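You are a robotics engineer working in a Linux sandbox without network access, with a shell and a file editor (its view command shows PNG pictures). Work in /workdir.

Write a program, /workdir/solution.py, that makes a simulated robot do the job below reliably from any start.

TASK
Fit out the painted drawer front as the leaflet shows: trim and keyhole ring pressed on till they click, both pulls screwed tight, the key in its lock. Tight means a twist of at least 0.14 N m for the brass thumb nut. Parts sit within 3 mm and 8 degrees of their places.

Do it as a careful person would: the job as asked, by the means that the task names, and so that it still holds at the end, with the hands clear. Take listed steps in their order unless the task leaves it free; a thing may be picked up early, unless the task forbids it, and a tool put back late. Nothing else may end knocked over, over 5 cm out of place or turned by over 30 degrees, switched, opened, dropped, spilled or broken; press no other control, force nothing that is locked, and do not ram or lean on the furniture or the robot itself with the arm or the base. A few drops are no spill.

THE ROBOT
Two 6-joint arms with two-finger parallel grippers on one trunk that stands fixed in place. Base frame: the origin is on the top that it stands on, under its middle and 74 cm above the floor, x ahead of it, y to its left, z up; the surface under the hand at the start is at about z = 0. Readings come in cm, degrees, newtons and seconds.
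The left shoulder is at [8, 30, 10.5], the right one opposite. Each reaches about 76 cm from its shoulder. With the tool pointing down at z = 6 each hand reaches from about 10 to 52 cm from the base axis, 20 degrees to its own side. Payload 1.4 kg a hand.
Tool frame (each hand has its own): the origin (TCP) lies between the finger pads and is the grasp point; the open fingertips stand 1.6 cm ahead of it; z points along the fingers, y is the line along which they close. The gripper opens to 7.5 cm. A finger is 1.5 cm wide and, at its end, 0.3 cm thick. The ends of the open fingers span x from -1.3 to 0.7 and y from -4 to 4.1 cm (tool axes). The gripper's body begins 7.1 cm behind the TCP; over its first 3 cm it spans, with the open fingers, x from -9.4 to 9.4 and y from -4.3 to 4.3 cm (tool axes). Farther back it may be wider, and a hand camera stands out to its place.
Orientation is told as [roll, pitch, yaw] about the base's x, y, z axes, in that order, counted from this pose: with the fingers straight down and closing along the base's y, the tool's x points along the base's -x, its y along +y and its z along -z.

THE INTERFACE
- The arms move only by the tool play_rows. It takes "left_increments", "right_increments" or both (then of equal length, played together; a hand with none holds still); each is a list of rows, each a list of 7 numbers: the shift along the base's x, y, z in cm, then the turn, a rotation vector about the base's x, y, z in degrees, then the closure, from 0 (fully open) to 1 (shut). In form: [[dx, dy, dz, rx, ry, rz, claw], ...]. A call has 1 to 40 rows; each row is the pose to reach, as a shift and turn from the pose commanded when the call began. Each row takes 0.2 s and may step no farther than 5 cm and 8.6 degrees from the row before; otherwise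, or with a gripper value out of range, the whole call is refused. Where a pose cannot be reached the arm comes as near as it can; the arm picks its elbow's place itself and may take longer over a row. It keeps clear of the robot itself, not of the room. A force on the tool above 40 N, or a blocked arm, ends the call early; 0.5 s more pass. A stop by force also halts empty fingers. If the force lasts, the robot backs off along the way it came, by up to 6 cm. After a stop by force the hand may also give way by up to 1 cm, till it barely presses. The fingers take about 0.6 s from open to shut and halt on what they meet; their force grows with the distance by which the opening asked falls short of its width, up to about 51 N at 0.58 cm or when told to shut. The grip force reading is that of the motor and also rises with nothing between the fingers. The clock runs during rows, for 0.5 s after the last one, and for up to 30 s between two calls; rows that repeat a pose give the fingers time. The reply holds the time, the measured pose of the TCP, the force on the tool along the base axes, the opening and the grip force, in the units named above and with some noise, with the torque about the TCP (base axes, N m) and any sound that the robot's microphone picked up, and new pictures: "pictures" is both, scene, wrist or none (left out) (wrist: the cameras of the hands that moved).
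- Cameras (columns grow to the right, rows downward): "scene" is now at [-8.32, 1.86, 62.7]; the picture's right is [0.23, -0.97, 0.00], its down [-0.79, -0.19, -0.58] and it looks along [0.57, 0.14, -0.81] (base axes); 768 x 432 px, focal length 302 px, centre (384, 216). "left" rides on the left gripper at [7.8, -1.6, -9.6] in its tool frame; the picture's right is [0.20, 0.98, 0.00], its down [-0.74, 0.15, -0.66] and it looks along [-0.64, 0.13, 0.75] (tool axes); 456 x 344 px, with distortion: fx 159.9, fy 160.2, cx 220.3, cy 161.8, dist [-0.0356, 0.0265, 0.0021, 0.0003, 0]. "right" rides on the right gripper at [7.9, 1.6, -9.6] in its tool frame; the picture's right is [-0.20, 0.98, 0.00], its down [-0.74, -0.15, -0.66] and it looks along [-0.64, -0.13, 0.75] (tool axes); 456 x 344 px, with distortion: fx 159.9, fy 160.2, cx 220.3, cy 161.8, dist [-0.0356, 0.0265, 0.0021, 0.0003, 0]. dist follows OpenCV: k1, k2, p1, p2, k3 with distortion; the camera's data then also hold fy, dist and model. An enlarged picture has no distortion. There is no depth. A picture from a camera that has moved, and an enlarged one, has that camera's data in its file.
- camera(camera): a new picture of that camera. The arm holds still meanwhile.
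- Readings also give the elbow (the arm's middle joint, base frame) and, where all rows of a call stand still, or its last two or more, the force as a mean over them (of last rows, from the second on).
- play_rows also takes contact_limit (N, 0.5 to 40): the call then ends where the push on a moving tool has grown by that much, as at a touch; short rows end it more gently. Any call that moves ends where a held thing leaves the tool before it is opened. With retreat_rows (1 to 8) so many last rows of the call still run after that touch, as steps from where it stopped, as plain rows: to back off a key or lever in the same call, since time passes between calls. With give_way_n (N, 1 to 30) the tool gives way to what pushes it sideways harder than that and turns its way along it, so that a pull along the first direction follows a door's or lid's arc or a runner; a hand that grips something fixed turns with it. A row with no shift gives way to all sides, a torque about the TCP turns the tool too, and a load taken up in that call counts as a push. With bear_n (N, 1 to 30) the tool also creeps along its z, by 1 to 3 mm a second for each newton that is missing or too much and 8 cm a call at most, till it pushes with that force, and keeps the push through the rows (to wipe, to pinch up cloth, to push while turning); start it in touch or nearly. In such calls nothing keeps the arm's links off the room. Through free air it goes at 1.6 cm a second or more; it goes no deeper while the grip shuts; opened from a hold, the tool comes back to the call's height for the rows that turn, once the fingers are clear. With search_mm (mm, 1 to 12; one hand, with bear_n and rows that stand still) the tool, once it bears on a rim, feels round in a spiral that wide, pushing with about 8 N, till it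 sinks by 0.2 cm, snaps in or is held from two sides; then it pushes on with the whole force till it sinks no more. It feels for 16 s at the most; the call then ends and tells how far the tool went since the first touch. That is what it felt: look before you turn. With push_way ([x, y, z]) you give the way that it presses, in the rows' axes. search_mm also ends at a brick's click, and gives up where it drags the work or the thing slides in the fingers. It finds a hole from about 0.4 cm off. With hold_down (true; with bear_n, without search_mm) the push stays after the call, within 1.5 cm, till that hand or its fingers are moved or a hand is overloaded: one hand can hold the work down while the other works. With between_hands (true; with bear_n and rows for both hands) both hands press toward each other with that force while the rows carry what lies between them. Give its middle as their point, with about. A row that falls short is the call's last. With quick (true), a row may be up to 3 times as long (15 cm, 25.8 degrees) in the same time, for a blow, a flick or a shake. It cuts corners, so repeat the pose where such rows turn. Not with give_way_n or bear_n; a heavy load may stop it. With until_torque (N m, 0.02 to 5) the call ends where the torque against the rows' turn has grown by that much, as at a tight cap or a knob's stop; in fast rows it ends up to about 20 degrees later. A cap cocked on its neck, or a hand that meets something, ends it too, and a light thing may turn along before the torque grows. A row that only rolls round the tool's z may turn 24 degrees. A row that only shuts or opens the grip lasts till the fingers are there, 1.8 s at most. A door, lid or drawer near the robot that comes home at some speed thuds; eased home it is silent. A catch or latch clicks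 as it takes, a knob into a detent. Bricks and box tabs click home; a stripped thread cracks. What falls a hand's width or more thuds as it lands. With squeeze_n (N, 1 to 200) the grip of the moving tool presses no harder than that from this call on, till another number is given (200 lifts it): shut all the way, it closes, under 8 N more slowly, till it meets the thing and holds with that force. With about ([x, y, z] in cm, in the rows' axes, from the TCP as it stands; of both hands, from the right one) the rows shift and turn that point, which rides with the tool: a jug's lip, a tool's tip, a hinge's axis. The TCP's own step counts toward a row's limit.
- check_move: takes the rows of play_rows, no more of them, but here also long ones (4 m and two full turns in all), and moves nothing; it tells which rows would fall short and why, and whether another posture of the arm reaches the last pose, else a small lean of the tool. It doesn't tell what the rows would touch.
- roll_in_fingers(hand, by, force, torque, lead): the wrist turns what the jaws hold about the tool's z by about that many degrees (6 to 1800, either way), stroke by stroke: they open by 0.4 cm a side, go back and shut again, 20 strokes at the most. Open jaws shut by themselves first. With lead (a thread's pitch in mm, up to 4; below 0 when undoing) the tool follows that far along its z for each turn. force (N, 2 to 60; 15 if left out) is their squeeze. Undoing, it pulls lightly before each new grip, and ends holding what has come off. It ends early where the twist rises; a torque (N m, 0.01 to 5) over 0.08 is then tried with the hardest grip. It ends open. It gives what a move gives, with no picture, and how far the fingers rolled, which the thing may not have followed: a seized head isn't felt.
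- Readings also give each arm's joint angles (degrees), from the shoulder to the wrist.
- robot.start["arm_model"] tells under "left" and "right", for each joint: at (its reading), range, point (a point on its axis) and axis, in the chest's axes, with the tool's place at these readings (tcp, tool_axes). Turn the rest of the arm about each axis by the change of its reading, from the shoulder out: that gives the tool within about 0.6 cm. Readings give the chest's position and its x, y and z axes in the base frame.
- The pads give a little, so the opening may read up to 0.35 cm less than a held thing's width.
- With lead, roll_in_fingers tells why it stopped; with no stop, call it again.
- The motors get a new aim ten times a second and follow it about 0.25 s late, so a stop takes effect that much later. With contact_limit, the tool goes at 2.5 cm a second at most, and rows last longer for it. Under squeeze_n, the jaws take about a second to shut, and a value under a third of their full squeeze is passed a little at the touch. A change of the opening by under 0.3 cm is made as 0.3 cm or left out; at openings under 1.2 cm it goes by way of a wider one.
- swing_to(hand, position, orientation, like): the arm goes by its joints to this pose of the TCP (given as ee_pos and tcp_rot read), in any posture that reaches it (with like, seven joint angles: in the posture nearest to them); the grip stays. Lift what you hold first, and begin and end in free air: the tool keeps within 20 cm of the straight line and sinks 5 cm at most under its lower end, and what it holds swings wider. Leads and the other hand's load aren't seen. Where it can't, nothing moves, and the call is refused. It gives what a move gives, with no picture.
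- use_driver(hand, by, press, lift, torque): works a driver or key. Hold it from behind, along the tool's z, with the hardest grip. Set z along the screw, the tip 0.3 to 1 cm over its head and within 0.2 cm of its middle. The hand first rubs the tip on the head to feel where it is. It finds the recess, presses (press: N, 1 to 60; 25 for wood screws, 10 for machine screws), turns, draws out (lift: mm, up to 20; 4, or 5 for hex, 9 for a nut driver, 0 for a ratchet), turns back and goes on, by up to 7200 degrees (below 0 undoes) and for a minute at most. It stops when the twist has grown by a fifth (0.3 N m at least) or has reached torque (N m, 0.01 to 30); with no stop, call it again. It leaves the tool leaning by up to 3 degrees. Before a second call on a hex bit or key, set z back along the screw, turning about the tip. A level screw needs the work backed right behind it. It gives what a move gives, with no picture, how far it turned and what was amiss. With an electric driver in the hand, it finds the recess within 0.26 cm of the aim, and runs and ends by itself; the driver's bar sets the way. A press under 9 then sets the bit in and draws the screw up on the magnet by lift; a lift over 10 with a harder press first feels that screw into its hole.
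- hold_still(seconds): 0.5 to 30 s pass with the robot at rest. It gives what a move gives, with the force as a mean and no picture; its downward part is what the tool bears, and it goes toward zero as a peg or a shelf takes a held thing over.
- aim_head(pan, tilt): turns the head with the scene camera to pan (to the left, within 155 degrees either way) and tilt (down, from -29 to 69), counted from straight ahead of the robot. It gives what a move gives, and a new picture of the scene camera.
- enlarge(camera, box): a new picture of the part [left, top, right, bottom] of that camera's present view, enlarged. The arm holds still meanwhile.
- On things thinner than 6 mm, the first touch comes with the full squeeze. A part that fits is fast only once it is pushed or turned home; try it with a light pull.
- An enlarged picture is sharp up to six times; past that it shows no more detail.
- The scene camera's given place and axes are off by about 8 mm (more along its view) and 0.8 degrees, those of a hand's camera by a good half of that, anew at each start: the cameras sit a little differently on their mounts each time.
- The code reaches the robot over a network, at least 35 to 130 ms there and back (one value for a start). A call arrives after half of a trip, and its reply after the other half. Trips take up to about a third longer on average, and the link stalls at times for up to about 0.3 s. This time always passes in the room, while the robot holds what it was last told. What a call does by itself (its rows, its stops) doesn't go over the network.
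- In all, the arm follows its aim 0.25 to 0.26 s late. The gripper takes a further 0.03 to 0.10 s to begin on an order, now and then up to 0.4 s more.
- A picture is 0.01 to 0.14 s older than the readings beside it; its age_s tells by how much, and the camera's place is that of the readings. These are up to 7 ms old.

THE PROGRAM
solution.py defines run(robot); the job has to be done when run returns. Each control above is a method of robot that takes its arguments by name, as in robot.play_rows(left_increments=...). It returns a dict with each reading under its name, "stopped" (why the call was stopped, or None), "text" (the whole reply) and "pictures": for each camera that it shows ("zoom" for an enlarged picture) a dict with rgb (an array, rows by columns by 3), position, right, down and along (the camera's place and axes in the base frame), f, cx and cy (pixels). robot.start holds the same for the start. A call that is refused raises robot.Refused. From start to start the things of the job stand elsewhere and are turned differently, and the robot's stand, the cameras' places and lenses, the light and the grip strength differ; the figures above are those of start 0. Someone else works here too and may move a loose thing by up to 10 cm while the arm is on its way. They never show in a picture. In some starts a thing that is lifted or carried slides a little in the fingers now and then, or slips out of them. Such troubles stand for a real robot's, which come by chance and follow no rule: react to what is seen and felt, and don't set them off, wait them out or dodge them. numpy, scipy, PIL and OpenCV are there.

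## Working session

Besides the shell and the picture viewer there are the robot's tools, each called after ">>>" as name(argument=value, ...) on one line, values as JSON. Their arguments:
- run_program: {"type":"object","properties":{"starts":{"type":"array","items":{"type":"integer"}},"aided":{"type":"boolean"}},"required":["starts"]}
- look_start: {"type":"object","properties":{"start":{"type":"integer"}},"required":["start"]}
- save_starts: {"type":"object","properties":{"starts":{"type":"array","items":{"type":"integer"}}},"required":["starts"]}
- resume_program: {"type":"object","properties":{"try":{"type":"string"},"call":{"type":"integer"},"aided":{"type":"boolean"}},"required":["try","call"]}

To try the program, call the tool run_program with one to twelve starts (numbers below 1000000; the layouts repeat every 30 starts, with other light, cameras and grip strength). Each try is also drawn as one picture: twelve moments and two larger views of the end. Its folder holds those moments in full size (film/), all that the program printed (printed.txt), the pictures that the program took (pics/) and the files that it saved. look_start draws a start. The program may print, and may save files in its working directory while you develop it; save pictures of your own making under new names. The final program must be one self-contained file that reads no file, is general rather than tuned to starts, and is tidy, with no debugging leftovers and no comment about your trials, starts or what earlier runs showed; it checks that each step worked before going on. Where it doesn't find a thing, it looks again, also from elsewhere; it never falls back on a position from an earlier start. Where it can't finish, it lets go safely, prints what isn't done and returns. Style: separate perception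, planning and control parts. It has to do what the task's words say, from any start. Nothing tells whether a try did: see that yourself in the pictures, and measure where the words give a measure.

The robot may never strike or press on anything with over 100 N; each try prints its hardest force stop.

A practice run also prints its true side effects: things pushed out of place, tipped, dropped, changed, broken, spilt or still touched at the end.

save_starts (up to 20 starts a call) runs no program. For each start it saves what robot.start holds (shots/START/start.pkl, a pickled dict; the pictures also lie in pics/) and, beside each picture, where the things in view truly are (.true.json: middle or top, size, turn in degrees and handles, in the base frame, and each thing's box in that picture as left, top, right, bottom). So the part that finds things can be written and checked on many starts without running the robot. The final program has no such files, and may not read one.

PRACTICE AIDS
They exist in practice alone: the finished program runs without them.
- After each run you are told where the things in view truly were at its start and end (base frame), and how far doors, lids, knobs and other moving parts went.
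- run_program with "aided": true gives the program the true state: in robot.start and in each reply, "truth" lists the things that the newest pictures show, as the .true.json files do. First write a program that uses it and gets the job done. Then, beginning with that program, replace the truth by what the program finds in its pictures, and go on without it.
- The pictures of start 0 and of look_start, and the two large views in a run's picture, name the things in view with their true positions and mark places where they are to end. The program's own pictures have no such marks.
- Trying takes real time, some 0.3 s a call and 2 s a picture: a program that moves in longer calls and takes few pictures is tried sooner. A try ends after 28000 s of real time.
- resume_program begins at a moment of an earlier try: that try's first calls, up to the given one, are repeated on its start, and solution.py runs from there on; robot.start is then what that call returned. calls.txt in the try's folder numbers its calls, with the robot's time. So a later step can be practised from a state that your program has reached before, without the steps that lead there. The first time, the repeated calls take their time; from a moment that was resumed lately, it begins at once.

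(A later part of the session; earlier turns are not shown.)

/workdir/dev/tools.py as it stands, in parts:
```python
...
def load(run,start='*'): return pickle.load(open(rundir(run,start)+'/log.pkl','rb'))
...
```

```bash
cd /workdir; cat dev/exp2.py; cat dev/exp.py; cat /tmp/a.py; cat solution.py | head -20; ls runs/017_start12 runs/016_start0; head -30 runs/017_start12/calls.txt; cat runs/017_start12/printed.txt | head -80
```

```text
from exp import *
def grasp_pose(kind,yaw,lean,point=0):
    axes=rotation(yaw*Z_AXIS)@rotation(lean*Y_AXIS)@FINGERS_DOWN
    G=make_pose(axes,kind.grip_points[point]-axes@[.05,0,FINGERTIP-.4])
    low=apply(G,[(.62,0,FINGERTIP),(-.51,0,FINGERTIP)])[:,2].min()
    return raised(G,max(0,kind.floor-low))
def heard(r): return [l for l in r['text'].split('\n') if not l.startswith(('left','right','chest','head','t:'))]
def around(shape,pose,pad=.8,maxr=5):
    c=np.clip(shape.corners,-maxr,maxr); return apply(pose,c+np.sign(c-c.mean(0))*pad)
class Exp:
    def __init__(s,rob,L,R): s.rob=rob; s.L=L; s.R=R; s.pieces=list(KIT.pieces); s.scen=KIT; s.log=[]
    def start(s,arms=None):
        for a,g in ((s.L,1),(s.R,-1)):
            if arms is None or a in arms:
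                goto(a,down(3,g*14,9)); f=a.calibrate(KIT); print('mount',a.mount[:3,3],f.match); fix(a)
            s.park(a)
    def space(s,a):
        cols=[(b.linkage.points[0]-[0,0,7],b.linkage.points[0]+[0,0,7],4.5) for b in (s.L,s.R)]+[(apply(a.link.base,(0,0,0)),apply(a.link.base,(-3,0,60)),3.)]
        return Workspace(a.errors,cols,Relief(s.pieces))
    def goto(s,a,G,load=None):
        q=a.linkage.solve(a.errors.reading_for(G)); assert a.linkage.slack(q)>-3,(q,G)
        a.swing(s.space(a).route(a.angles(),q,both_fingers(a.gap()) if load is None else load))
    def up(s,a,z): a.swing([s.space(a).lifted(a.angles(),z)])
    def plan(s,a,kind,P,seat,drop=0):
        t=time.time(); g,c=grasps_of(kind); w=s.space(a); c=c+w.costs(P@g,kind.width+1.4,2.5)
        seats=turns_of(seat,kind.symmetry); C=w.costs((np.array([raised(x,drop) for x in seats])[:,None]@g).reshape(-1,4,4),kind.width+.5,kind.entry+1.2-seat[2,3]).reshape(len(seats),-1)+c
        C+=np.array([(np.linalg.norm(step_between(P,x)[3:])/180)**2 for x in seats])[:,None]*(3 if kind is LONG_MOULDING else .3)
        i,j=np.unravel_index(np.argmin(C),C.shape); print('plan',C[i,j],c[j],'seat turn',i,'grasp yaw %.0f lean %.0f'%(yaw_of(g[j]@make_pose(FINGERS_DOWN)),180-tilt_of(g[j])),g[j][:3,3].round(2),'%.2fs'%(time.time()-t))
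        return g[j],seats[i]
    def park(s,a): a.swing([np.array([-45,-10,95,70,90,0.])])
    def note(s,tag,views,**k): s.log.append(dict(tag=tag,views=[(v.rgb,v.focal,v.centre,v.pose) for v in views],**k))
    def truth(s,name):
        for n,k,o in s.rob.log[::-1]:
            th=truth(o); th=th['things'] if isinstance(th,dict) else th
            if th: return [((np.array(t['centre'])+s.L.link.base[:3,3]).round(2).tolist(),t['yaw'],t['tilt']) for t in th if name.split()[-1] in t['name']]
    def look_part(s,a,kind,P,reach=[25,18,12,8,5,3,2],cov=None):
        v=[a.view(),a.view(around(kind.shape,P))]; b=a.pose()
        f=a.locate(v,s.scen); g=(gripper_shape(a.gap()),a.pose())
        F=fit_shape(v,kind.shape,P,spread(np.array([.5,.5,.1]),np.array([.5,.5,5])) if cov is None else cov,reach,behind=[(s.scen,np.eye(4))],in_front=[g])
        print('  look',step_between(b,a.pose()).round(2),'m%.2f'%f.match,'part',F.pose[:3,3].round(2),rotation_vector(F.pose[:3,:3]).round(1),'m%.2f'%F.match)
        s.note('part',v,kind=kind.name,pose=F.pose,tool=a.pose(),gap=a.gap()); return F.pose
    def look_held(s,a,kind,H,seat=None,cov=None):
        T=a.pose(); pts=around(kind.shape,T@H)
        if seat is not None: pts=np.vstack([pts,around(kind.shape,seat)])
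        v=[a.view(),a.view(pts)]; f=a.locate(v,s.scen,in_hand=[(kind.shape,H)]); T2=a.pose()
        F=fit_shape(v,kind.shape,T2@H,spread(.15,2.) if cov is None else cov,[14,9,6,4,3,2],behind=[(s.scen,np.eye(4))],in_front=[(gripper_shape(a.gap()),T2)])
        H2=inverse(T2)@F.pose
        print('  held',step_between(T,T2).round(2),'m%.2f'%f.match,'dH',step_between(T2@H,F.pose).round(2),'m%.2f'%F.match,'err',step_between(seat,F.pose).round(2) if seat is not None else F.pose[:3,3].round(2))
        s.note('held',v,kind=kind.name,pose=F.pose,tool=T2,gap=a.gap()); return H2
    def pick(s,a,kind,P,g,lift=2.5):
        print('PICK',kind.name)
        a.closure=1-min(7.5,kind.width+1.4)/7.5
        q=a.errors.angles_for(P@g); w=s.space(a); a.swing(w.route(a.angles(),w.lifted(q,(P@g)[2,3]+6),both_fingers(4))); fix(a,scen=s.scen); a.glide(raised(P@g,2.5)); P=s.look_part(a,kind,P)
        a.glide(raised(P@g,1.0),.4); P=s.look_part(a,kind,P,[8,5,3,2]); a.glide(P@g,.2); a.glide(P@g); P=s.look_part(a,kind,P,[5,3,2]); print('  at',step_between(P@g,a.pose()).round(2))
        r=a.set_gap(0); print('  gap',a.gap(),a.read('grasp_force'),heard(r)); H=inverse(a.pose())@P
        H=s.look_held(a,kind,H); r=a.shift(np.array([0,0,lift,0,0,0.]),.5); print('  gap',a.gap(),heard(r)); H=s.look_held(a,kind,H); print('  truth',s.truth(kind.name)); return H
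    def hover(s,a,kind,H,seat,off=(0,0,0,0,0,0)):
        top=seat.copy(); top[2,3]=kind.entry; top=nudged(top,np.array(off,float))
        w=s.space(a); G=top@inverse(H); s.up(a,7); a.swing(w.route(a.angles(),w.lifted(a.errors.angles_for(G),G[2,3]+3.5),apply(H,kind.shape.points[::10]))); fix(a,scen=s.scen,in_hand=[(kind.shape,H)])
        for h in (1.2,.35,.3,.3):
            a.glide(raised(top,h)@inverse(H),.4); H=s.look_held(a,kind,H,seat)
            e=step_between(top,a.pose()@H)
            if h<1 and np.linalg.norm(e[:2])<.06: break
        return H
    def show(s,a,H,seat,r): print('   ',step_between(seat,a.pose()@H).round(2),'F',a.force().round(1),'gap',a.gap(),heard(r))
    def job(s,a,kind,P,seat,press=(4,8,14,22,30)):
        g,seat=s.plan(a,kind,P,seat); H=s.pick(a,kind,P,g); print('PLACE'); H=s.hover(a,kind,H,seat)
        r=a.shift(np.array([0,0,-(a.pose()@H)[2,3]+seat[2,3]-.8,0,0,0]),.06,contact_limit=3); s.show(a,H,seat,r); H=s.look_held(a,kind,H,seat)
        for n in press:
            r=a.play([np.zeros(6)]*10,bear_n=n); print('  bear',n); s.show(a,H,seat,r); H=s.look_held(a,kind,H,seat)
            if 'snap' in r['text']: break
        s.release(a,kind,H,seat)
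    def release(s,a,kind,H,seat):
        if a.force()[2]>3: r=a.play([np.zeros(6)]*10,bear_n=1); print('  relieve'); s.show(a,H,seat,r)
        P=a.pose()@H; r=a.set_gap(kind.width+1.0); print('  open',a.force().round(1),heard(r)); a.shift(np.array([0,0,3,0,0,0.]),.4)
        P=s.look_part(a,kind,seat if kind is not NUT else P,[14,9,6,4,3,2],spread(.2,2)); print('  RESULT',step_between(seat,P).round(2),s.truth(kind.name))
        s.pieces+=moved(kind.shape.pieces,P); s.scen=Shape(s.pieces); s.up(a,8)

    def lay(s,a,kind,P,seat,drop):
        g,seat=s.plan(a,kind,P,seat,drop); H=s.pick(a,kind,P,g,lift=4 if kind is KEY else 2.5); print('PLACE'); H=s.hover(a,kind,H,seat)
        for i in range(6):
            z=(a.pose()@H)[2,3]-seat[2,3]-drop
            if z<.08 or a.force()[2]>8: break
            r=a.shift(np.array([0,0,-min(z,.5),0,0,0]),.06,contact_limit=4); s.show(a,H,seat,r); H=s.look_held(a,kind,H,seat)
        return H,seat
import sys,pickle,time
sys.path.insert(0,'/workdir/dev')
from tools import *
from base import Rec
def stacked(*shapes):
    out=[]
    for i,s in enumerate(shapes): out+=s.pieces
    return Shape(out)
KIT=stacked(SHEET,BOARD)
def truth(o): return o.get('truth',[])
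def setup(robot):
    rob=Rec(robot); link=Link(rob)
    th=truth(robot.start); th=th['things'] if isinstance(th,dict) else th
    k=np.mean([t['centre'] for t in th if 'plate' in t['name']],0)+[7.2,0,0]; k[2]=3.4
    link.base=make_pose(position=-k)
    return rob,link,Arm(link,'left'),Arm(link,'right')
def down(x,y,z,roll=0,lean=0): return make_pose(rotation(roll*Z_AXIS)@rotation(lean*Y_AXIS)@FINGERS_DOWN,(x,y,z))
def goto(a,G):
    q=a.linkage.solve(a.errors.reading_for(G)); assert a.linkage.slack(q)>-3,(q,G)
    a.swing([q])
def fix(a,pts=None,scen=None,**k):
    v=[a.view()]+([a.view(pts)] if pts is not None else []); b=a.pose(); f=a.locate(v,scen or KIT,**k)
    print('  fix',a.side,step_between(b,a.pose()).round(2),'match %.2f'%f.match,f.samples); return v
import sys; sys.path.insert(0,'dev')
from hd import *
ims=[]
for s in [int(a) for a in sys.argv[1:]]:
    v,L,o=mosaic16(s); k,th=truth_of(s)
    for p in [L[0][2]['pictures']['scene']]+[o['pictures']['scene'] for n,_,o in L if n=='aim_head']:
        t=time.time(); f=find_kit(mkview(p)); print('kit',(f.pose[:3,3]-k).round(2),'yaw %.1f m %.2f'%(yaw_of(f.pose),f.match),'%.1fs'%(time.time()-t))
    v.pose=inverse(f.pose)@v.pose
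    f=fit_shape([v],KIT,np.eye(4),spread(.5,.5),[9,6,4,3,2]); v.pose=inverse(f.pose)@v.pose
    t=time.time(); b=Bench(); F=Finder(v,[(KIT,np.eye(4))],b.relief()); t1=time.time()-t
    od=F.odds.copy(); op=F.open.copy()
    kinds=[q for q in LEAFLET_ORDER if q is not KEY]; things=F.search(kinds); ch=assign(things,{q:len(q.seats) for q in kinds}); print(s,'time',t1,time.time()-t,len(things),len(ch))
    for T in things:
        print('  *' if any(x in ch for x in T) else '   ',T[0].fit.pose[:3,3].round(1),' | '.join(f'{x.kind.name[:7]} t{tilt_of(x.fit.pose):.0f} y{yaw_of(x.fit.pose):.0f} a{x.area:.1f} m{x.fit.match:.2f} q{x.quality:.2f}' for x in T[:4]))
    im=dots(v,[(KIT,np.eye(4))]+[(x.kind.shape,x.fit.pose) for x in ch],range(1,len(ch)+1),(255,0,255),1.5)
    e=(np.clip(od[[0,2,1]].transpose(1,2,0),0,1)*255*np.where(op,1,.4)[...,None]).astype('u1'); e[~op]+=np.uint8(40)
    c=F.clutter(); cl=cv2.resize(((c.heights+3.4)*10).astype('u1')[::-1,::-1],None,fx=.7,fy=.7)
    save(im,f'f{s}'); ims+=[e,np.dstack([cl]*3)]
mont(ims,'pics/o.png',2)
import sys
sys.path.insert(0,'/workdir/dev')
from exp2 import *
def run(robot):
    L0=load(13)[0][2]; W13=loadW(13)
    rob=Rec(robot); link=Link(rob); link.start=link.readings=L0; link.base=make_pose(position=(-29.2,-2,-3.4))
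    a=Arm(link,'left'); a.mount=inverse(W13[0]['tool'])@W13[0]['views'][0].pose
    a.call('hold_still',seconds=.5); a.closure=0
    seat=NUT.seats[1]; scen=Shape(KIT.pieces+moved(PLATE.shape.pieces,PLATE.seats[0])+moved(BAIL.shape.pieces,BAIL.seats[0]))
    def nutz():
        v=[a.view(),a.view(around(NUT.shape,seat))]; b=a.pose(); f=a.locate(v,scen,in_hand=[(NUT.shape,inverse(b)@raised(seat,z))])
        F=fit_shape(v,NUT.shape,raised(seat,z),spread(np.array([.03,.03,.2]),.3),[14,9,6,4,3,2],behind=[(scen,np.eye(4))],in_front=[(gripper_shape(a.gap()),a.pose())])
        tr=[(t['centre'],t['yaw']) for t in rob.log[-1][2].get('truth',[]) if 'nut' in t['name'] and t['centre'][2]>4]
        print('  look',step_between(b,a.pose()).round(2),'m%.2f'%f.match,'nut',(F.pose[:3,3]-seat[:3,3]).round(2),'m%.2f'%F.match,tr); return F.pose[2,3]-seat[2,3]
    z=.2
    try:
        fix(a,scen=scen); z=nutz()
        def G(yaw): 
            R=rotation(yaw*Z_AXIS)@FINGERS_DOWN; return make_pose(R,seat[:3,3]+[0,0,z+.65]-R@[0,0,1.05])
        yaws=np.arange(-180,181,5.); ok=a.linkage.slack(a.errors.angles_for(np.array([G(y) for y in yaws])))>0; print(yaws[ok]); hi,lo=yaws[ok].max(),yaws[ok].min()
runs/016_start0:
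W.pkl
calls.txt
film
film.png
log.pkl
pics
printed.txt
solution.py

runs/017_start12:
calls.txt
film
film.png
log.pkl
pics
printed.txt
solution.py
1 1.8 s play_rows
2 1.9 s enlarge
3 2.1 s enlarge
4 5.5 s play_rows
5 7.5 s play_rows
6 7.6 s enlarge
7 7.8 s enlarge
8 11.7 s play_rows
9 16.2 s play_rows
10 16.2 s enlarge
11 17.3 s play_rows
12 17.4 s enlarge
13 17.4 s enlarge
14 18.6 s play_rows
15 18.7 s enlarge
16 18.8 s enlarge
17 19.8 s play_rows
18 20.6 s play_rows
19 20.7 s enlarge
20 20.8 s enlarge
21 22.0 s play_rows
22 22.1 s enlarge
23 22.2 s enlarge
24 23.2 s play_rows
25 23.3 s enlarge
26 23.4 s enlarge
27 24.4 s play_rows
28 28.7 s play_rows
29 28.7 s enlarge
30 29.8 s play_rows
  fix left [-0.35 -0.26 -0.22 -1.72 -0.73  1.76] match 0.84 813
  look [-0.02  0.01  0.04  0.04  0.01 -0.02] m0.64 nut [-0.03  0.01  0.3 ] m0.80 [([30.7, 18.7, 5.9], 117.0)]
[-145. -140. -135. -130. -125. -120. -115. -110. -105. -100.  -95.  -90.  -85.  -80.  -75.  -70.  -65.  -60.  -55.  -50.  -45.  -40.  -35.  -30.  -25.  -20.  -15.  -10.
   -5.    0.    5.   10.   15.   20.   25.   30.   35.   40.   45.   50.   55.   60.   65.   70.   75.   80.   85.   90.   95.]
roll -119.94112725227681 95.0 dt 3.9 wall 3.1 err [ 0.02  0.19 -0.06  0.11  0.07 -0.16] F [1.8 0.3 0.1] M [-0.03, -0.02, 0.01] 3.38 0.0 []
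  look [ 0.12  0.03  0.17 -1.11 -0.18  0.39] m0.76 nut [-0.04 -0.04  0.25] m0.86 [([30.7, 18.7, 5.9], 117.0)]
roll 95.0 -145.0 dt 4.3 wall 19.1 err [-0.13 -0.19  0.13  0.34  0.04  0.57] F [-0.1 -1.8  1.5] M [-0.06, -0.01, 0.05] 2.1 6.6 []
  look [-0.06 -0.03  0.03  0.33 -0.26 -0.2 ] m0.72 nut [-0.01  0.    0.27] m0.84 [([30.8, 18.7, 5.8], -123.0)]
roll -145.0 95.0 dt 3.4 wall 3.5 err [ 0.22  0.21  0.   -0.54  0.32 -0.01] F [ 2.1 -0.1 -0.5] M [0.07, 0.03, -0.04] 3.4 0.0 []
  look [-0.04 -0.13  0.02 -0.35 -0.08  0.05] m0.77 nut [-0.04 -0.04  0.19] m0.86 [([30.8, 18.7, 5.8], -123.0)]
roll 95.0 -145.0 dt 4.4 wall 20.1 err [ 0.02 -0.08  0.07  0.65  0.08  0.43] F [ 0.9 -0.9  1.5] M [-0.07, 0.02, 0.03] 2.15 7.0 []
roll -145.0 95.0 dt 3.2 wall 4.9 err [ 0.06 -0.01 -0.11 -0.13  0.24 -0.58] F [1.7 0.3 0.4] M [0.05, 0.01, -0.05] 3.45 0.0 []
  look [ 0.02 -0.05  0.06 -0.25 -0.29  0.1 ] m0.76 nut [-0.05 -0.04  0.12] m0.87 [([30.8, 18.7, 5.8], 0.0)]
roll 95.0 -145.0 dt 4.5 wall 21.1 err [ 0.12 -0.02 -0.01  0.11  0.17  0.53] F [ 3.1 -0.9  0.5] M [0.04, 0.05, 0.02] 2.15 10.7 []
roll -145.0 95.0 dt 3.3 wall 4.6 err [-0.14  0.09  0.02 -0.05 -0.34 -0.76] F [ 0.8 -0.3  0.8] M [0.0, 0.02, -0.03] 3.45 0.0 []
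  look [-0.03 -0.04  0.03 -0.38 -0.14  0.22] m0.76 nut [-0.05 -0.04  0.05] m0.87 [([30.9, 18.7, 5.7], 121.0)]
roll 95.0 -145.0 dt 6.6 wall 38.4 err [-0.01 -0.06  0.03  0.08 -0.05  1.08] F [1.4 0.1 1.8] M [-0.01, -0.03, 0.07] 2.1 10.9 []
roll -145.0 95.0 dt 3.2 wall 6.1 err [-0.01  0.01 -0.01 -0.21 -0.3  -1.32] F [ 0.5 -0.7  0.6] M [0.0, 0.02, -0.02] 3.4 0.0 []
  look [ 0.02 -0.06  0.03 -0.22 -0.06  0.07] m0.76 nut [-0.04 -0.03  0.03] m0.83 [([30.8, 18.7, 5.7], 65.0)]
roll 95.0 -145.0 dt 6.3 wall 34.5 err [ 0.14 -0.01  0.03 -0.16 -0.46  1.19] F [ 0.1 -0.2  1.6] M [-0.01, -0.02, 0.05] 2.12 6.1 []
roll -145.0 95.0 dt 3.2 wall 6.7 err [-0.1   0.22 -0.05  0.37 -0.45 -0.9 ] F [ 0.3  0.1 -0.1] M [-0.01, -0.03, -0.05] 3.42 0.1 []
  look [ 0.03 -0.11  0.03 -0.22 -0.15 -0.05] m0.76 nut [-0.04 -0.02  0.02] m0.84 [([30.8, 18.7, 5.7], 65.0)]
roll 95.0 -145.0 dt 6.4 wall 39.1 err [ 0.07 -0.09  0.05 -0.05 -0.14  0.88] F [ 0.2 -0.7  1. ] M [-0.05, -0.02, 0.06] 2.1 10.7 []
roll -145.0 95.0 dt 3.2 wall 7.4 err [-0.14 -0.07 -0.03 -0.09 -0.11 -1.31] F [ 2.2 -0.6  0.5] M [-0.03, -0.04, -0.05] 3.4 0.0 []
  look [ 0.05  0.    0.02 -0.22 -0.04  0.15] m0.77 nut [-0.04 -0.03  0.03] m0.85 [([30.8, 18.7, 5.7], 64.0)]
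STOP 35
  look [-0.02 -0.03  0.01 -0.02 -0.05 -0.04] m0.77 nut [-0.05 -0.04  0.03] m0.84 [([30.8, 18.7, 5.7], 64.0)]
roll 93.90245945700102 95.0 dt 1.1 wall 1.0 err [-0.1   0.12 -0.06 -0.07  0.08  0.41] F [-1.8 -0.1 -1.9] M [-0.01, -0.03, -0.03] 3.4 0.1 []
  look [ 0.01 -0.07  0.    0.01 -0.14 -0.23] m0.78 nut [-0.04 -0.03  0.03] m0.85 [([30.8, 18.7, 5.7], 64.0)]
93.4 [-0.03, 0.14, 0.13] [ 1.4  0.5 -0.5] 2.05 []
90.4 [0.0, 0.08, 0.18] [1.1 0.7 0. ] 2.05 []
87.8 [-0.03, 0.12, 0.09] [ 0.3 -0.7 -0.7] 2.05 []
84.5 [0.0, 0.14, 0.11] [ 0.7 -0.2  0. ] 2.02 []
81.9 [-0.03, 0.14, 0.06] [ 0.9 -0.6 -0.2] 2.02 []
  look [ 0.02  0.02  0.   -0.06  0.08  0.03] m0.75 nut [-0.02 -0.01  0.01] m0.87 [([30.8, 18.7, 5.7], 62.0)]
79.0 [0.05, 0.15, 0.1] [ 1.1 -0.7  1.2] 2.02 []
76.0 [0.05, 0.12, 0.14] [-0.6  0.2 -0.1] 2.02 []
73.5 [0.06, 0.24, 0.16] [ 0.2 -0.3  0.2] 2.02 []
71.0 [0.06, 0.34, 0.25] [ 1.5 -1.9  0.6] 2.02 []
  look [ 0.03  0.02  0.01 -0.15  0.14  0.13] m0.79 nut [-0.02 -0.02  0.02] m0.87 [([30.8, 18.7, 5.7], 55.0)]
68.1 [-0.1, -0.04, 0.39] [-2.   0.7  0.7] 2.02 []
65.5 [0.08, 0.32, 0.3] [ 1.2 -0.9  0.8] 2.02 []
63.0 [0.11, 0.34, 0.37] [ 1.5 -1.4  1. ] 2.05 []
60.1 [0.07, 0.27, 0.36] [ 0.9 -0.6  2. ] 2.05 []
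57.0 [0.12, 0.32, 0.31] [ 0.4 -0.4 -0.2] 2.08 []
  look [ 0.02  0.02  0.03 -0.02  0.07  0.07] m0.79 nut [-0.02 -0.01  0.  ] m0.88 [([30.8, 18.7, 5.7], 48.0)]
```

View /workdir/start0/pics/000_scene.png

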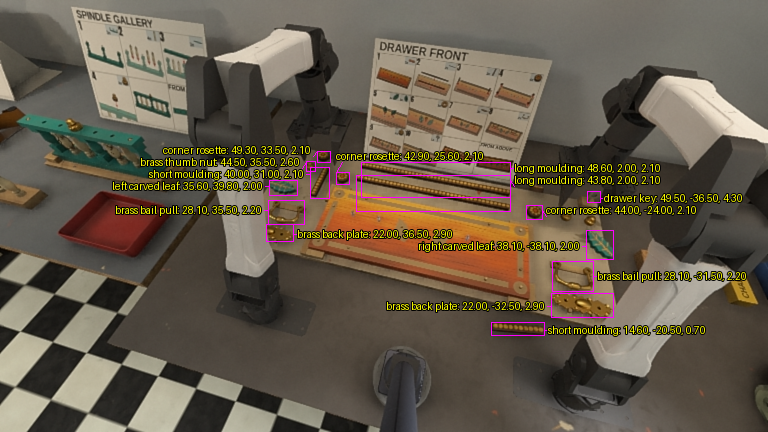

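```bash
cd /workdir; sed -n 20,70p solution.py; cut -c1-200 runs/012_start12/printed.txt | head -120
```

```text
        yaws=np.arange(-180,181,5.); ok=a.linkage.slack(a.errors.angles_for(np.array([G(y) for y in yaws])))>0; print(yaws[ok]); hi,lo=yaws[ok].max(),yaws[ok].min()
        def roll(y0,y1,per,lead,**k):
            n=int(np.ceil(abs(y1-y0)/per)); r0=a.reading()
            ps=[a.errors.reading_for(G(y)) for y in np.linspace(y0,y1,n+1)[1:]]
            st=[np.zeros(6)]*lead+[step_between(r0,p) for p in ps]
            t=link.readings['t']; r=a.play(st,quick=True,**k)
            print('roll',y0,y1,'dt %.1f wall %.1f'%(r['t']-t,r['_wall']),'err',step_between(G(y1),a.pose()).round(2),'F',a.force().round(1),'M',a.read('moment'),a.gap(),a.read('grasp_force'),heard(r)); return r
        now=lambda: yaw_of(a.pose()@make_pose(FINGERS_DOWN))
        a.closure=1-3.4/7.5; roll(now(),hi,20,2); z=nutz()
        for i in range(6):
            a.closure=1-(2.2-.2)/7.5; r=roll(hi,lo,18,2,until_torque=.2)
            if r['stopped']: break
            a.closure=1-3.4/7.5
            if i==0: a.set_gap(3.4); z=nutz()
            roll(lo,hi,24,2); z=nutz()
        print('STOP',len(rob.log)); a.set_gap(3.4); z=nutz(); roll(now(),hi,24,0); z=nutz(); a.set_gap(0)
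        for i in range(14):
            r=a.play([np.array([0,0,0,0,0,-3.])]); print(round(now(),1),a.read('moment'),a.force().round(1),a.gap(),heard(r))
            if i in (4,8): nutz()
        a.set_gap(3.4); nutz()
    finally: rob.save()
mount [  8.493  -1.601 -10.359] 0.8134180212881588
  fix left [-0.14 -0.33 -0.19 -1.93 -0.3   1.72] match 0.96 896
mount [ 7.992  1.762 -8.499] 0.865043844795556
  fix right [ 0.01 -0.23 -0.27  0.16  1.2   0.62] match 0.95 921
plan 0.7989638501564219 0.7352431342799665 seat turn 0 grasp yaw -90 lean 6 [-0.    0.21  1.76] 0.03s
PICK long moulding
  fix left [-0.15 -0.09 -0.26  0.47 -0.2   0.05] match 0.89 673
  look [-0.   -0.08  0.08  0.06 -0.24 -0.16] m0.84 part [14.57 -0.01 -1.99] [0.2 1.2 0. ] m0.92
  look [-0.03  0.01 -0.05  0.04  0.05  0.04] m0.84 part [14.57 -0.04 -2.  ] [ 0.   1.3 -0. ] m0.89
  look [ 0.02 -0.    0.04  0.03 -0.1   0.04] m0.86 part [14.57 -0.03 -2.  ] [ 0.   1.4 -0. ] m0.86
  at [-0.04 -0.02 -0.21 -0.02  0.03  0.03]
  gap 1.52 51.0 []
  held [ 0.01  0.01 -0.01 -0.   -0.01 -0.  ] m0.84 dH [-0.05 -0.02  0.    0.02  0.11 -0.02] m0.89 err [14.53 -0.05 -2.  ]
  gap 1.52 []
  held [-0.02 -0.05 -0.01  0.05 -0.09  0.04] m0.85 dH [-0.   -0.   -0.01  0.08 -0.09  0.01] m0.90 err [14.56  0.08  0.1 ]
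  truth [([14.56, 0.1, 0.86], -90.0, 0), ([10.76, 29.0, -1.24], -90.0, 0), ([19.36, 0.0, -1.24], -90.0, 0), ([-12.24, -29.4, -2.64], 177.0, 0)]
PLACE
  fix left [ 0.07  0.08 -0.07  0.12  0.05  0.21] match 0.91 557
  held [ 0.    0.05  0.01  0.06 -0.05 -0.03] m0.84 dH [-0.04  0.06  0.07  0.54  0.42  0.1 ] m0.81 err [ 0.01 -0.04  2.17  0.21  0.3   0.11]
  held [ 0.02  0.02 -0.02  0.04 -0.05  0.1 ] m0.80 dH [ 0.04 -0.01 -0.01 -0.16 -2.29 -0.01] m0.83 err [-0.01  0.05  0.79  0.25 -2.44  0.12]
    [-0.09  0.03  0.58  0.24 -2.53  0.13] F [0.8 0.7 0.8] gap 1.52 ["stopped in row 3 (left hand): the force on the tool changed by as much as was asked; the commanded pose now lies on the row's line,
  held [ 0.02  0.   -0.04 -0.02  0.03  0.  ] m0.80 dH [-0.    0.    0.   -0.09  0.29  0.03] m0.84 err [-0.07  0.03  0.54  0.13 -2.21  0.16]
  bear 4
    [-0.05  0.01  0.12  0.03 -2.3   0.26] F [ 2.  -0.9  3.8] gap 1.52 []
  held [-0.    0.    0.04  0.   -0.04 -0.03] m0.80 dH [-0.02 -0.03 -0.02  0.22  2.05 -0.12] m0.83 err [-0.07 -0.01  0.14  0.25 -0.29  0.12]
  bear 8
    [-0.09 -0.05  0.1  -0.06 -0.58  0.04] F [ 0.8 -0.6  7. ] gap 1.52 []
  held [ 0.03  0.03  0.03  0.01 -0.03  0.08] m0.81 dH [-0.01 -0.01 -0.01  0.08  0.77 -0.07] m0.85 err [-0.07 -0.03  0.12  0.03  0.15  0.05]
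  bear 14
    [-0.05 -0.04 -0.03 -0.5  -0.52  0.1 ] F [ 0.4  1.7 11.6] gap 1.52 ['heard: snap']
  held [ 0.03  0.01  0.05 -0.02 -0.08  0.  ] m0.79 dH [-0.01 -0.02 -0.03  0.38  1.33 -0.12] m0.90 err [-0.03 -0.06 -0.02 -0.13  0.74 -0.01]
  bear 22
    [-0.04 -0.09 -0.08 -0.25  0.36  0.12] F [-0.5  0.  19. ] gap 1.52 []
  held [ 0.01  0.03  0.05 -0.01 -0.01 -0.02] m0.79 dH [-0.    0.02  0.02  0.17  0.38 -0.13] m0.90 err [-0.03 -0.05 -0.01 -0.08  0.73 -0.02]
  bear 30
    [-0.09 -0.12 -0.1  -0.41  0.05  0.14] F [-1.2  1.9 27. ] gap 1.55 []
  held [ 0.06  0.07  0.1   0.04 -0.16  0.05] m0.79 dH [-0.   -0.01 -0.01  0.26  0.37 -0.19] m0.93 err [-0.02 -0.06 -0.01 -0.11  0.26 -0.  ]
  open [-2.7  2.3 26.1] []
  look [ 0.01 -0.   -0.08  0.09 -0.05 -0.07] m0.52 part [ 7.08 -0.07 -0.01] [-0.1  0.8 -0.1] m0.90
  RESULT [-0.02 -0.07 -0.01 -0.14  0.83 -0.11] [([7.06, 0.0, 0.76], -90.0, 0), ([10.76, 29.0, -1.24], -90.0, 0), ([19.36, 0.0, -1.24], -90.0, 0), ([-12.24, -29.4, -2.64], 177.0, 0)]
plan 0.0038630195351298325 0.00016767270560130344 seat turn 0 grasp yaw -90 lean 0 [-0.   0.1  1.7] 0.03s
PICK short moulding
  fix left [ 0.07 -0.21  0.13 -0.32 -0.41 -0.09] match 0.96 595
  look [-0.04 -0.11  0.07 -0.18  0.03  0.12] m0.92 part [10.79 28.99 -1.98] [-0.   1.4 90.2] m0.84
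  look [ 0.01  0.06  0.03  0.04 -0.01 -0.01] m0.88 part [10.8  28.99 -2.  ] [ 0.   1.9 90.2] m0.84
  look [ 0.    0.08 -0.01 -0.07 -0.01  0.03] m0.85 part [10.83 28.98 -1.91] [ 0.1  2.  90.1] m0.80
  at [ 0.03  0.16 -0.18 -0.18 -0.11 -0.01]
  gap 1.52 51.4 []
  held [ 0.01  0.02  0.01 -0.03 -0.03  0.04] m0.86 dH [-0.05  0.16 -0.09 -0.3   0.09 -0.01] m0.85 err [10.79 29.16 -1.99]
  gap 1.52 []
  held [ 0.1  -0.01 -0.01 -0.1  -0.28  0.02] m0.90 dH [-0.02 -0.01 -0.    0.4   0.14  0.02] m0.85 err [10.87 29.15 -0.02]
  truth [([7.06, 0.0, 0.76], -90.0, 0), ([10.86, 29.2, 0.66], -90.0, 0), ([19.36, 0.0, -1.24], -90.0, 0), ([-12.24, -29.4, -2.64], 177.0, 0)]
PLACE
  fix left [-0.04 -0.04 -0.06 -0.24  0.15  0.02] match 0.88 826
  held [-0.   -0.03 -0.01 -0.05  0.13  0.09] m0.87 dH [-0.01 -0.    0.04  0.73  0.3  -0.05] m0.85 err [ 0.01 -0.05  2.06  0.57 -0.14  0.03]
  held [-0.02  0.   -0.02  0.06  0.09 -0.05] m0.86 dH [ 0.07  0.   -0.08 -1.05 -0.56 -0.11] m0.81 err [ 0.06 -0.    0.81 -0.49 -0.83 -0.14]
  held [ 0.01 -0.04  0.02 -0.08 -0.03  0.  ] m0.85 dH [ 0.01 -0.   -0.01 -0.17 -0.01  0.01] m0.80 err [-0.01  0.08  0.64 -0.41  0.2  -0.03]
  held [ 0.04  0.02 -0.01 -0.   -0.08  0.11] m0.85 dH [ 0.01  0.01 -0.01 -0.03 -0.07  0.04] m0.79 err [-0.02  0.09  0.79 -0.13  0.15  0.03]
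    [ 0.03 -0.03  0.07 -0.22  0.05  0.02] F [ 0.2  0.4 -0.4] gap 1.52 ["stopped in row 8 (left hand): the force on the tool changed by as much as was asked; the commanded pose now lies on the row's li
  held [ 0.    0.03  0.01  0.03 -0.02  0.04] m0.86 dH [-0.   -0.01  0.01 -0.02 -0.01 -0.06] m0.78 err [ 0.03 -0.01  0.09 -0.21  0.02  0.  ]
  bear 4
    [ 0.06 -0.01  0.03 -0.21 -0.08  0.1 ] F [ 0.1 -0.7  5.3] gap 1.52 []
  held [-0.01 -0.    0.   -0.01  0.04 -0.06] m0.85 dH [-0.01 -0.    0.01  0.02  0.19  0.02] m0.78 err [ 0.03 -0.01  0.05 -0.19  0.15  0.06]
  bear 8
    [ 0.03 -0.01  0.02 -0.19  0.15  0.06] F [1.7 0.6 8.6] gap 1.52 []
  held [-0.    0.    0.01 -0.01  0.   -0.02] m0.86 dH [ 0.01 -0.    0.   -0.05  0.04 -0.01] m0.79 err [ 0.04 -0.01  0.03 -0.25  0.19  0.03]
  bear 14
    [ 0.06  0.02 -0.02 -0.24  0.08  0.03] F [ 2.2 -0.2 14.9] gap 1.52 []
  held [-0.01 -0.02  0.01 -0.02  0.   -0.02] m0.86 dH [-0.01 -0.01  0.01 -0.13  0.26  0.02] m0.78 err [ 0.04 -0.01  0.   -0.39  0.35  0.03]
  bear 22
    [ 0.1  -0.01 -0.16 -0.39  0.05  0.03] F [ 2.7  0.7 21.3] gap 1.52 ['heard: snap']
  held [-0.02 -0.01  0.05 -0.05  0.    0.02] m0.85 dH [-0.03  0.    0.04 -0.66  1.21 -0.01] m0.79 err [ 0.05 -0.01 -0.07 -1.11  1.25  0.05]
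  bear 30
    [-0.15  0.05 -0.3  -1.2   0.95  0.13] F [ 1.   0.3 30. ] gap 1.52 []
  held [ 0.03  0.01  0.04  0.16 -0.11  0.16] m0.22 dH [-0.   -0.01  0.    0.11  0.89  0.01] m0.79 err [-0.11  0.05 -0.25 -0.94  1.72  0.31]
  open [-0.3 -0.3 28.2] []
  look [ 0.   -0.12 -0.07 -0.25  0.04 -0.25] m0.66 part [ 0.06 22.09 -0.06] [ 0.2  1.6 90.1] m0.79
  RESULT [ 0.06 -0.01 -0.06 -0.86  1.14  0.08] [([7.06, 0.0, 0.76], -90.0, 0), ([-0.04, 22.1, 0.76], -90.0, 0), ([19.36, 0.0, -1.24], -90.0, 0), ([-12.24, -29.4, -2.64], 177.0, 0)]
plan 1.1294179307635352 0.057807409670121795 seat turn 0 grasp yaw 45 lean 0 [-0.07 -0.07  1.7 ] 0.06s
PICK rosette
  fix left [-0.03 -0.06  0.11 -0.43 -0.03 -0.04] match 0.95 224
  look [-0.05  0.17 -0.06  0.    0.21  0.26] m0.92 part [19.25 25.02 -2.01] [-0.6  0.5 -0. ] m0.81
  look [ 0.04 -0.08  0.05 -0.03 -0.13 -0.12] m0.89 part [19.25 25.02 -2.  ] [-0.7  0.6  0.1] m0.79
  look [ 0.04  0.09  0.03 -0.05 -0.07  0.11] m0.89 part [19.25 25.02 -1.99] [-0.5  0.5  0.1] m0.78
  at [ 0.1  -0.   -0.1  -0.2   0.03 -0.07]
  gap 3.2 51.0 []
  held [-0.   -0.02  0.   -0.03  0.01 -0.06] m0.89 dH [ 0.06 -0.03  0.    0.27  0.09  0.14] m0.75 err [19.3  24.97 -1.98]
  gap 3.2 []
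  held [ 0.05  0.01 -0.02 -0.11 -0.08  0.07] m0.91 dH [-0.   -0.01  0.01 -0.49  0.12 -0.08] m0.76 err [19.3  24.93  0.09]
  truth [([19.36, 24.9, 0.86], -90.0, 0), ([20.06, 31.5, -1.24], -90.0, 0), ([14.86, -27.7, -1.24], 102.0, 0)]
PLACE
  fix left [-0.01  0.05  0.03 -0.29 -0.03  0.1 ] match 0.92 860
  held [ 0.03  0.01  0.01 -0.18  0.03  0.06] m0.76 dH [ 0.   -0.    0.01 -0.81  0.57  0.17] m0.76 err [ 0.06 -0.03  2.13 -0.92 -0.22  0.25]
  held [ 0.    0.   -0.03 -0.03  0.11  0.05] m0.72 dH [ 0.01  0.   -0.   -0.16 -0.12 -0.24] m0.71 err [-0.04 -0.06  0.96 -0.42  0.26 -0.12]
  held [-0.01 -0.01 -0.01 -0.04  0.07  0.  ] m0.72 dH [-0.    0.01 -0.01  0.16 -0.06 -0.08] m0.70 err [ 0.05 -0.05  0.78  0.2   0.19  0.02]
  held [-0.03 -0.03 -0.03  0.05  0.11 -0.08] m0.71 dH [ 0.   -0.01  0.01 -0.03  0.02  0.11] m0.72 err [-0.12 -0.04  0.65  0.08  0.17  0.13]
    [-0.05 -0.06  0.14  0.1  -0.27  0.12] F [0.7 0.3 0.8] gap 3.2 ["stopped in row 6 (left hand): the force on the tool changed by as much as was asked; the commanded pose now lies on the row's line, 
  held [ 0.04  0.01  0.02  0.01 -0.06  0.01] m0.71 dH [ 0.    0.02 -0.   -0.2   0.3   0.01] m0.74 err [-0.01 -0.04  0.16 -0.09 -0.03  0.13]
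  bear 4
    [ 0.02 -0.03  0.11 -0.16 -0.1   0.22] F [ 1.1 -1.   4.2] gap 3.2 []
  held [-0.01 -0.01  0.01  0.02  0.03 -0.06] m0.71 dH [ 0.    0.02 -0.01  0.23  0.03  0.1 ] m0.74 err [ 0.01 -0.02  0.1   0.09 -0.03  0.26]
  bear 8
    [ 0.02 -0.04 -0.07  0.1  -0.18  0.16] F [2.1 0.9 9.1] gap 3.2 ['heard: snap']
  held [ 0.01  0.03  0.02  0.01 -0.01  0.09] m0.71 dH [-0.01 -0.   -0.   -0.61  0.71 -0.09] m0.69 err [ 0.02 -0.01 -0.05 -0.49  0.51  0.17]
  bear 14
    [ 0.04  0.04 -0.1  -0.71  0.01  0.24] F [ 1.5 -0.6 13.2] gap 3.2 []
  held [-0.   -0.03  0.04 -0.04 -0.02 -0.07] m0.71 dH [-0.01 -0.01  0.    0.45  0.42 -0.05] m0.70 err [ 0.02  0.   -0.06 -0.29  0.41  0.12]
  bear 22
    [ 0.02  0.01 -0.13 -0.71 -0.16 -0.02] F [ 0.2  1.6 19.4] gap 3.2 []
  held [ 0.02 -0.01  0.05 -0.08 -0.06  0.05] m0.72 dH [-0.02 -0.    0.03  0.14  0.87 -0.06] m0.68 err [ 0.02 -0.01 -0.05 -0.65  0.65 -0.03]
  bear 30
    [-0.13  0.   -0.28 -1.06  0.51  0.03] F [ 1.3  1.5 29.1] gap 3.23 []
  held [ 0.14 -0.01  0.18 -0.07 -0.41 -0.04] m0.72 dH [ 0.01  0.02  0.04  0.75  0.22 -0.6 ] m0.70 err [ 0.03  0.01 -0.07 -0.38  0.32 -0.61]
  open [ 0.2  0.9 27.8] []
  look [-0.11 -0.12 -0.18 -0.15  0.33 -0.06] m0.62 part [ 7.12 22.09 -0.05] [-0.2  0.8 -0.5] m0.71
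  RESULT [ 0.02 -0.01 -0.05 -0.21  0.83 -0.5 ] [([7.06, 22.1, 0.76], -90.0, 0), ([20.06, 31.5, -1.24], -90.0, 0), ([14.86, -27.7, -1.24], 102.0, 0)]
plan 0.10380092588234775 0.00018740969876623087 seat turn 0 grasp yaw 22 lean 0 [-0.09 -0.04  1.7 ] 0.02s
PICK left leaf
  fix left [ 0.1  -0.07 -0.01 -0.26 -0.3  -0.23] match 0.89 221
  look [-0.01 -0.    0.04 -0.08 -0.09  0.04] m0.95 part [ 8.17 38.57 -2.  ] [-0.1  0.2 -0.1] m0.94
```

```bash
cd /workdir; python3 - <<'E'
import pickle
L=pickle.load(open('runs/012_start12/log.pkl','rb'))
for n,k,o in L:
    if n=='play_rows' and ('bear_n' in k or o.get('stopped')):
        print(n,{a:b for a,b in k.items() if 'incre' not in a}); print([x for x in o.keys()]); print(o['text'][:1500]); print(o.get('heard'), o.get('stopped')); break
for n,k,o in L:
    if o.get('heard') or o.get('stopped'): print(n,repr(o.get('heard')),repr(o.get('stopped')))
print(L[0][2].keys())
E
grep -h "stopped" -r runs/*/printed.txt | head; for r in 013 014 015; do python3 - <<E
import pickle
L=pickle.load(open('runs/${r}_start12/log.pkl','rb'))
print({(n,repr(o.get('heard')),repr(o.get('stopped'))) for n,k,o in L if o.get('heard') or o.get('stopped')})
E
done
```

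```text
play_rows {'contact_limit': 3}
['stopped', 'text', 't', 'left_ee_pos', 'left_tcp_rot', 'left_contact_force', 'left_moment', 'left_finger_gap', 'left_grasp_force', 'left_joint angles', 'left_elbow', 'right_ee_pos', 'right_tcp_rot', 'right_contact_force', 'right_moment', 'right_finger_gap', 'right_grasp_force', 'right_joint angles', 'right_elbow', "left joints allow a turn about the tool's z of", 'chest position', 'chest axes', 'head pan, tilt', 'stopped in row 3 (left hand)', 'truth', 'pictures', '_wall']
t: 32.3
left_ee_pos: [36.57, 2.36, 5.84]
left_tcp_rot: [0.6, -4.8, -91.7]
left_contact_force: [0.8, 0.7, 0.8]
left_moment: [-0.04, 0.17, -0.08]
left_finger_gap: 1.52
left_grasp_force: 51.0
left_joint angles: [45.3, 35.8, 0.0, 72.0, 68.5, 86.9, -46.3]
left_elbow: [18.3, 17.62, 31.9]
right_ee_pos: [25.57, -49.25, 20.91]
right_tcp_rot: [0.3, -25.4, -45.3]
right_contact_force: [-0.1, -0.3, 0.9]
right_moment: [-0.02, -0.03, -0.01]
right_finger_gap: 7.5
right_grasp_force: 0.0
right_joint angles: [-44.7, -10.5, 0.0, 95.7, 69.4, 90.0, 0.5]
right_elbow: [4.0, -28.0, 36.47]
left joints allow a turn about the tool's z of: [70.0, -170.0]
chest position: [0.02, -0.0, 10.51]
chest axes: [[1.0, 0.0, 0.0], [0.0, 1.0, 0.0], [0.0, 0.0, 1.0]]
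head pan, tilt: [4.2, 58.3]
stopped in row 3 (left hand): the force on the tool changed by as much as was asked; the commanded pose now lies on the row's line, as far along as the tool got
None stopped in row 3 (left hand): the force on the tool changed by as much as was asked; the commanded pose now lies on the row's line, as far along as the tool got
play_rows None "stopped in row 3 (left hand): the force on the tool changed by as much as was asked; the commanded pose now lies on the row's line, as far along as the tool got"
play_rows 'snap' None
play_rows None "stopped in row 8 (left hand): the force on the tool changed by as much as was asked; the commanded pose now lies on the row's line, as far along as the tool got"
play_rows 'snap' None
play_rows None "stopped in row 6 (left hand): the force on the tool changed by as much as was asked; the commanded pose now lies on the row's line, as far along as the tool got"
play_rows 'snap' None
play_rows None "stopped in row 6 (left hand): the force on the tool changed by as much as was asked; the commanded pose now lies on the row's line, as far along as the tool got"
play_rows 'snap' None
play_rows 'pop' None
play_rows 'snap' None
dict_keys(['stopped', 'text', 't', 'left_ee_pos', 'left_tcp_rot', 'left_contact_force', 'left_moment', 'left_finger_gap', 'left_grasp_force', 'left_joint angles', 'left_elbow', 'right_ee_pos', 'right_tcp_rot', 'right_contact_force', 'right_moment', 'right_finger_gap', 'right_grasp_force', 'right_joint angles', 'right_elbow', 'chest position', 'chest axes', 'head pan, tilt', 'truth', 'pictures', 'arm_model'])
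stopped in row 7 (left hand): the force on the tool changed by as much as was asked; the commanded pose now lies on the row's line, as far along as the tool got
stopped in row 8 (right hand): the force on the tool changed by as much as was asked; the commanded pose now lies on the row's line, as far along as the tool got
    [-0.09  0.03  0.58  0.24 -2.53  0.13] F [0.8 0.7 0.8] gap 1.52 ["stopped in row 3 (left hand): the force on the tool changed by as much as was asked; the commanded pose now lies on the row's line, as far along as the tool got"]
    [ 0.03 -0.03  0.07 -0.22  0.05  0.02] F [ 0.2  0.4 -0.4] gap 1.52 ["stopped in row 8 (left hand): the force on the tool changed by as much as was asked; the commanded pose now lies on the row's line, as far along as the tool got"]
    [-0.05 -0.06  0.14  0.1  -0.27  0.12] F [0.7 0.3 0.8] gap 3.2 ["stopped in row 6 (left hand): the force on the tool changed by as much as was asked; the commanded pose now lies on the row's line, as far along as the tool got"]
    [ 0.02 -0.02  0.49 -0.26  0.18  0.07] F [-0.3  0.8  0.8] gap 3.65 ["stopped in row 6 (left hand): the force on the tool changed by as much as was asked; the commanded pose now lies on the row's line, as far along as the tool got"]
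    [ 0.04  0.11  0.99 -0.05  0.19 -0.07] F [-2.8  2.5 -1.5] gap 2.45 ["stopped in row 2 (left hand): the force on the tool changed by as much as was asked; the commanded pose now lies on the row's line, as far along as the tool got"]
    [ 0.09  0.05  0.13  1.84 -0.59  0.32] F [0.5 1.  1. ] gap 0.42 ["stopped in row 3 (right hand): the force on the tool changed by as much as was asked; the commanded pose now lies on the row's line, as far along as the tool got"]
    [-0.03 -0.04  0.13 -0.11 -0.29  0.39] F [-0.2  0.1  0.8] gap 0.42 ["stopped in row 2 (right hand): the force on the tool changed by as much as was asked; the commanded pose now lies on the row's line, as far along as the tool got"]
    [-0.03 -0.04  0.13  0.29 -0.2   0.28] F [-0.5 -0.1  0.3] gap 0.42 ["stopped in row 3 (right hand): the force on the tool changed by as much as was asked; the commanded pose now lies on the row's line, as far along as the tool got"]
{('play_rows', 'None', '"stopped in row 2 (left hand): the force on the tool changed by as much as was asked; the commanded pose now lies on the row\'s line, as far along as the tool got"'), ('play_rows', 'None', '"stopped in row 3 (left hand): the force on the tool changed by as much as was asked; the commanded pose now lies on the row\'s line, as far along as the tool got"'), ('play_rows', 'None', '"stopped in row 2 (right hand): the force on the tool changed by as much as was asked; the commanded pose now lies on the row\'s line, as far along as the tool got"'), ('play_rows', 'None', '"stopped in row 3 (right hand): the force on the tool changed by as much as was asked; the commanded pose now lies on the row\'s line, as far along as the tool got"')}Traceback (most recent call last):
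  File "<stdin>", line 2, in <module>
FileNotFoundError: [Errno 2] No such file or directory: 'runs/014_start12/log.pkl'
Traceback (most recent call last):
  File "<stdin>", line 2, in <module>
FileNotFoundError: [Errno 2] No such file or directory: 'runs/015_start12/log.pkl'
```

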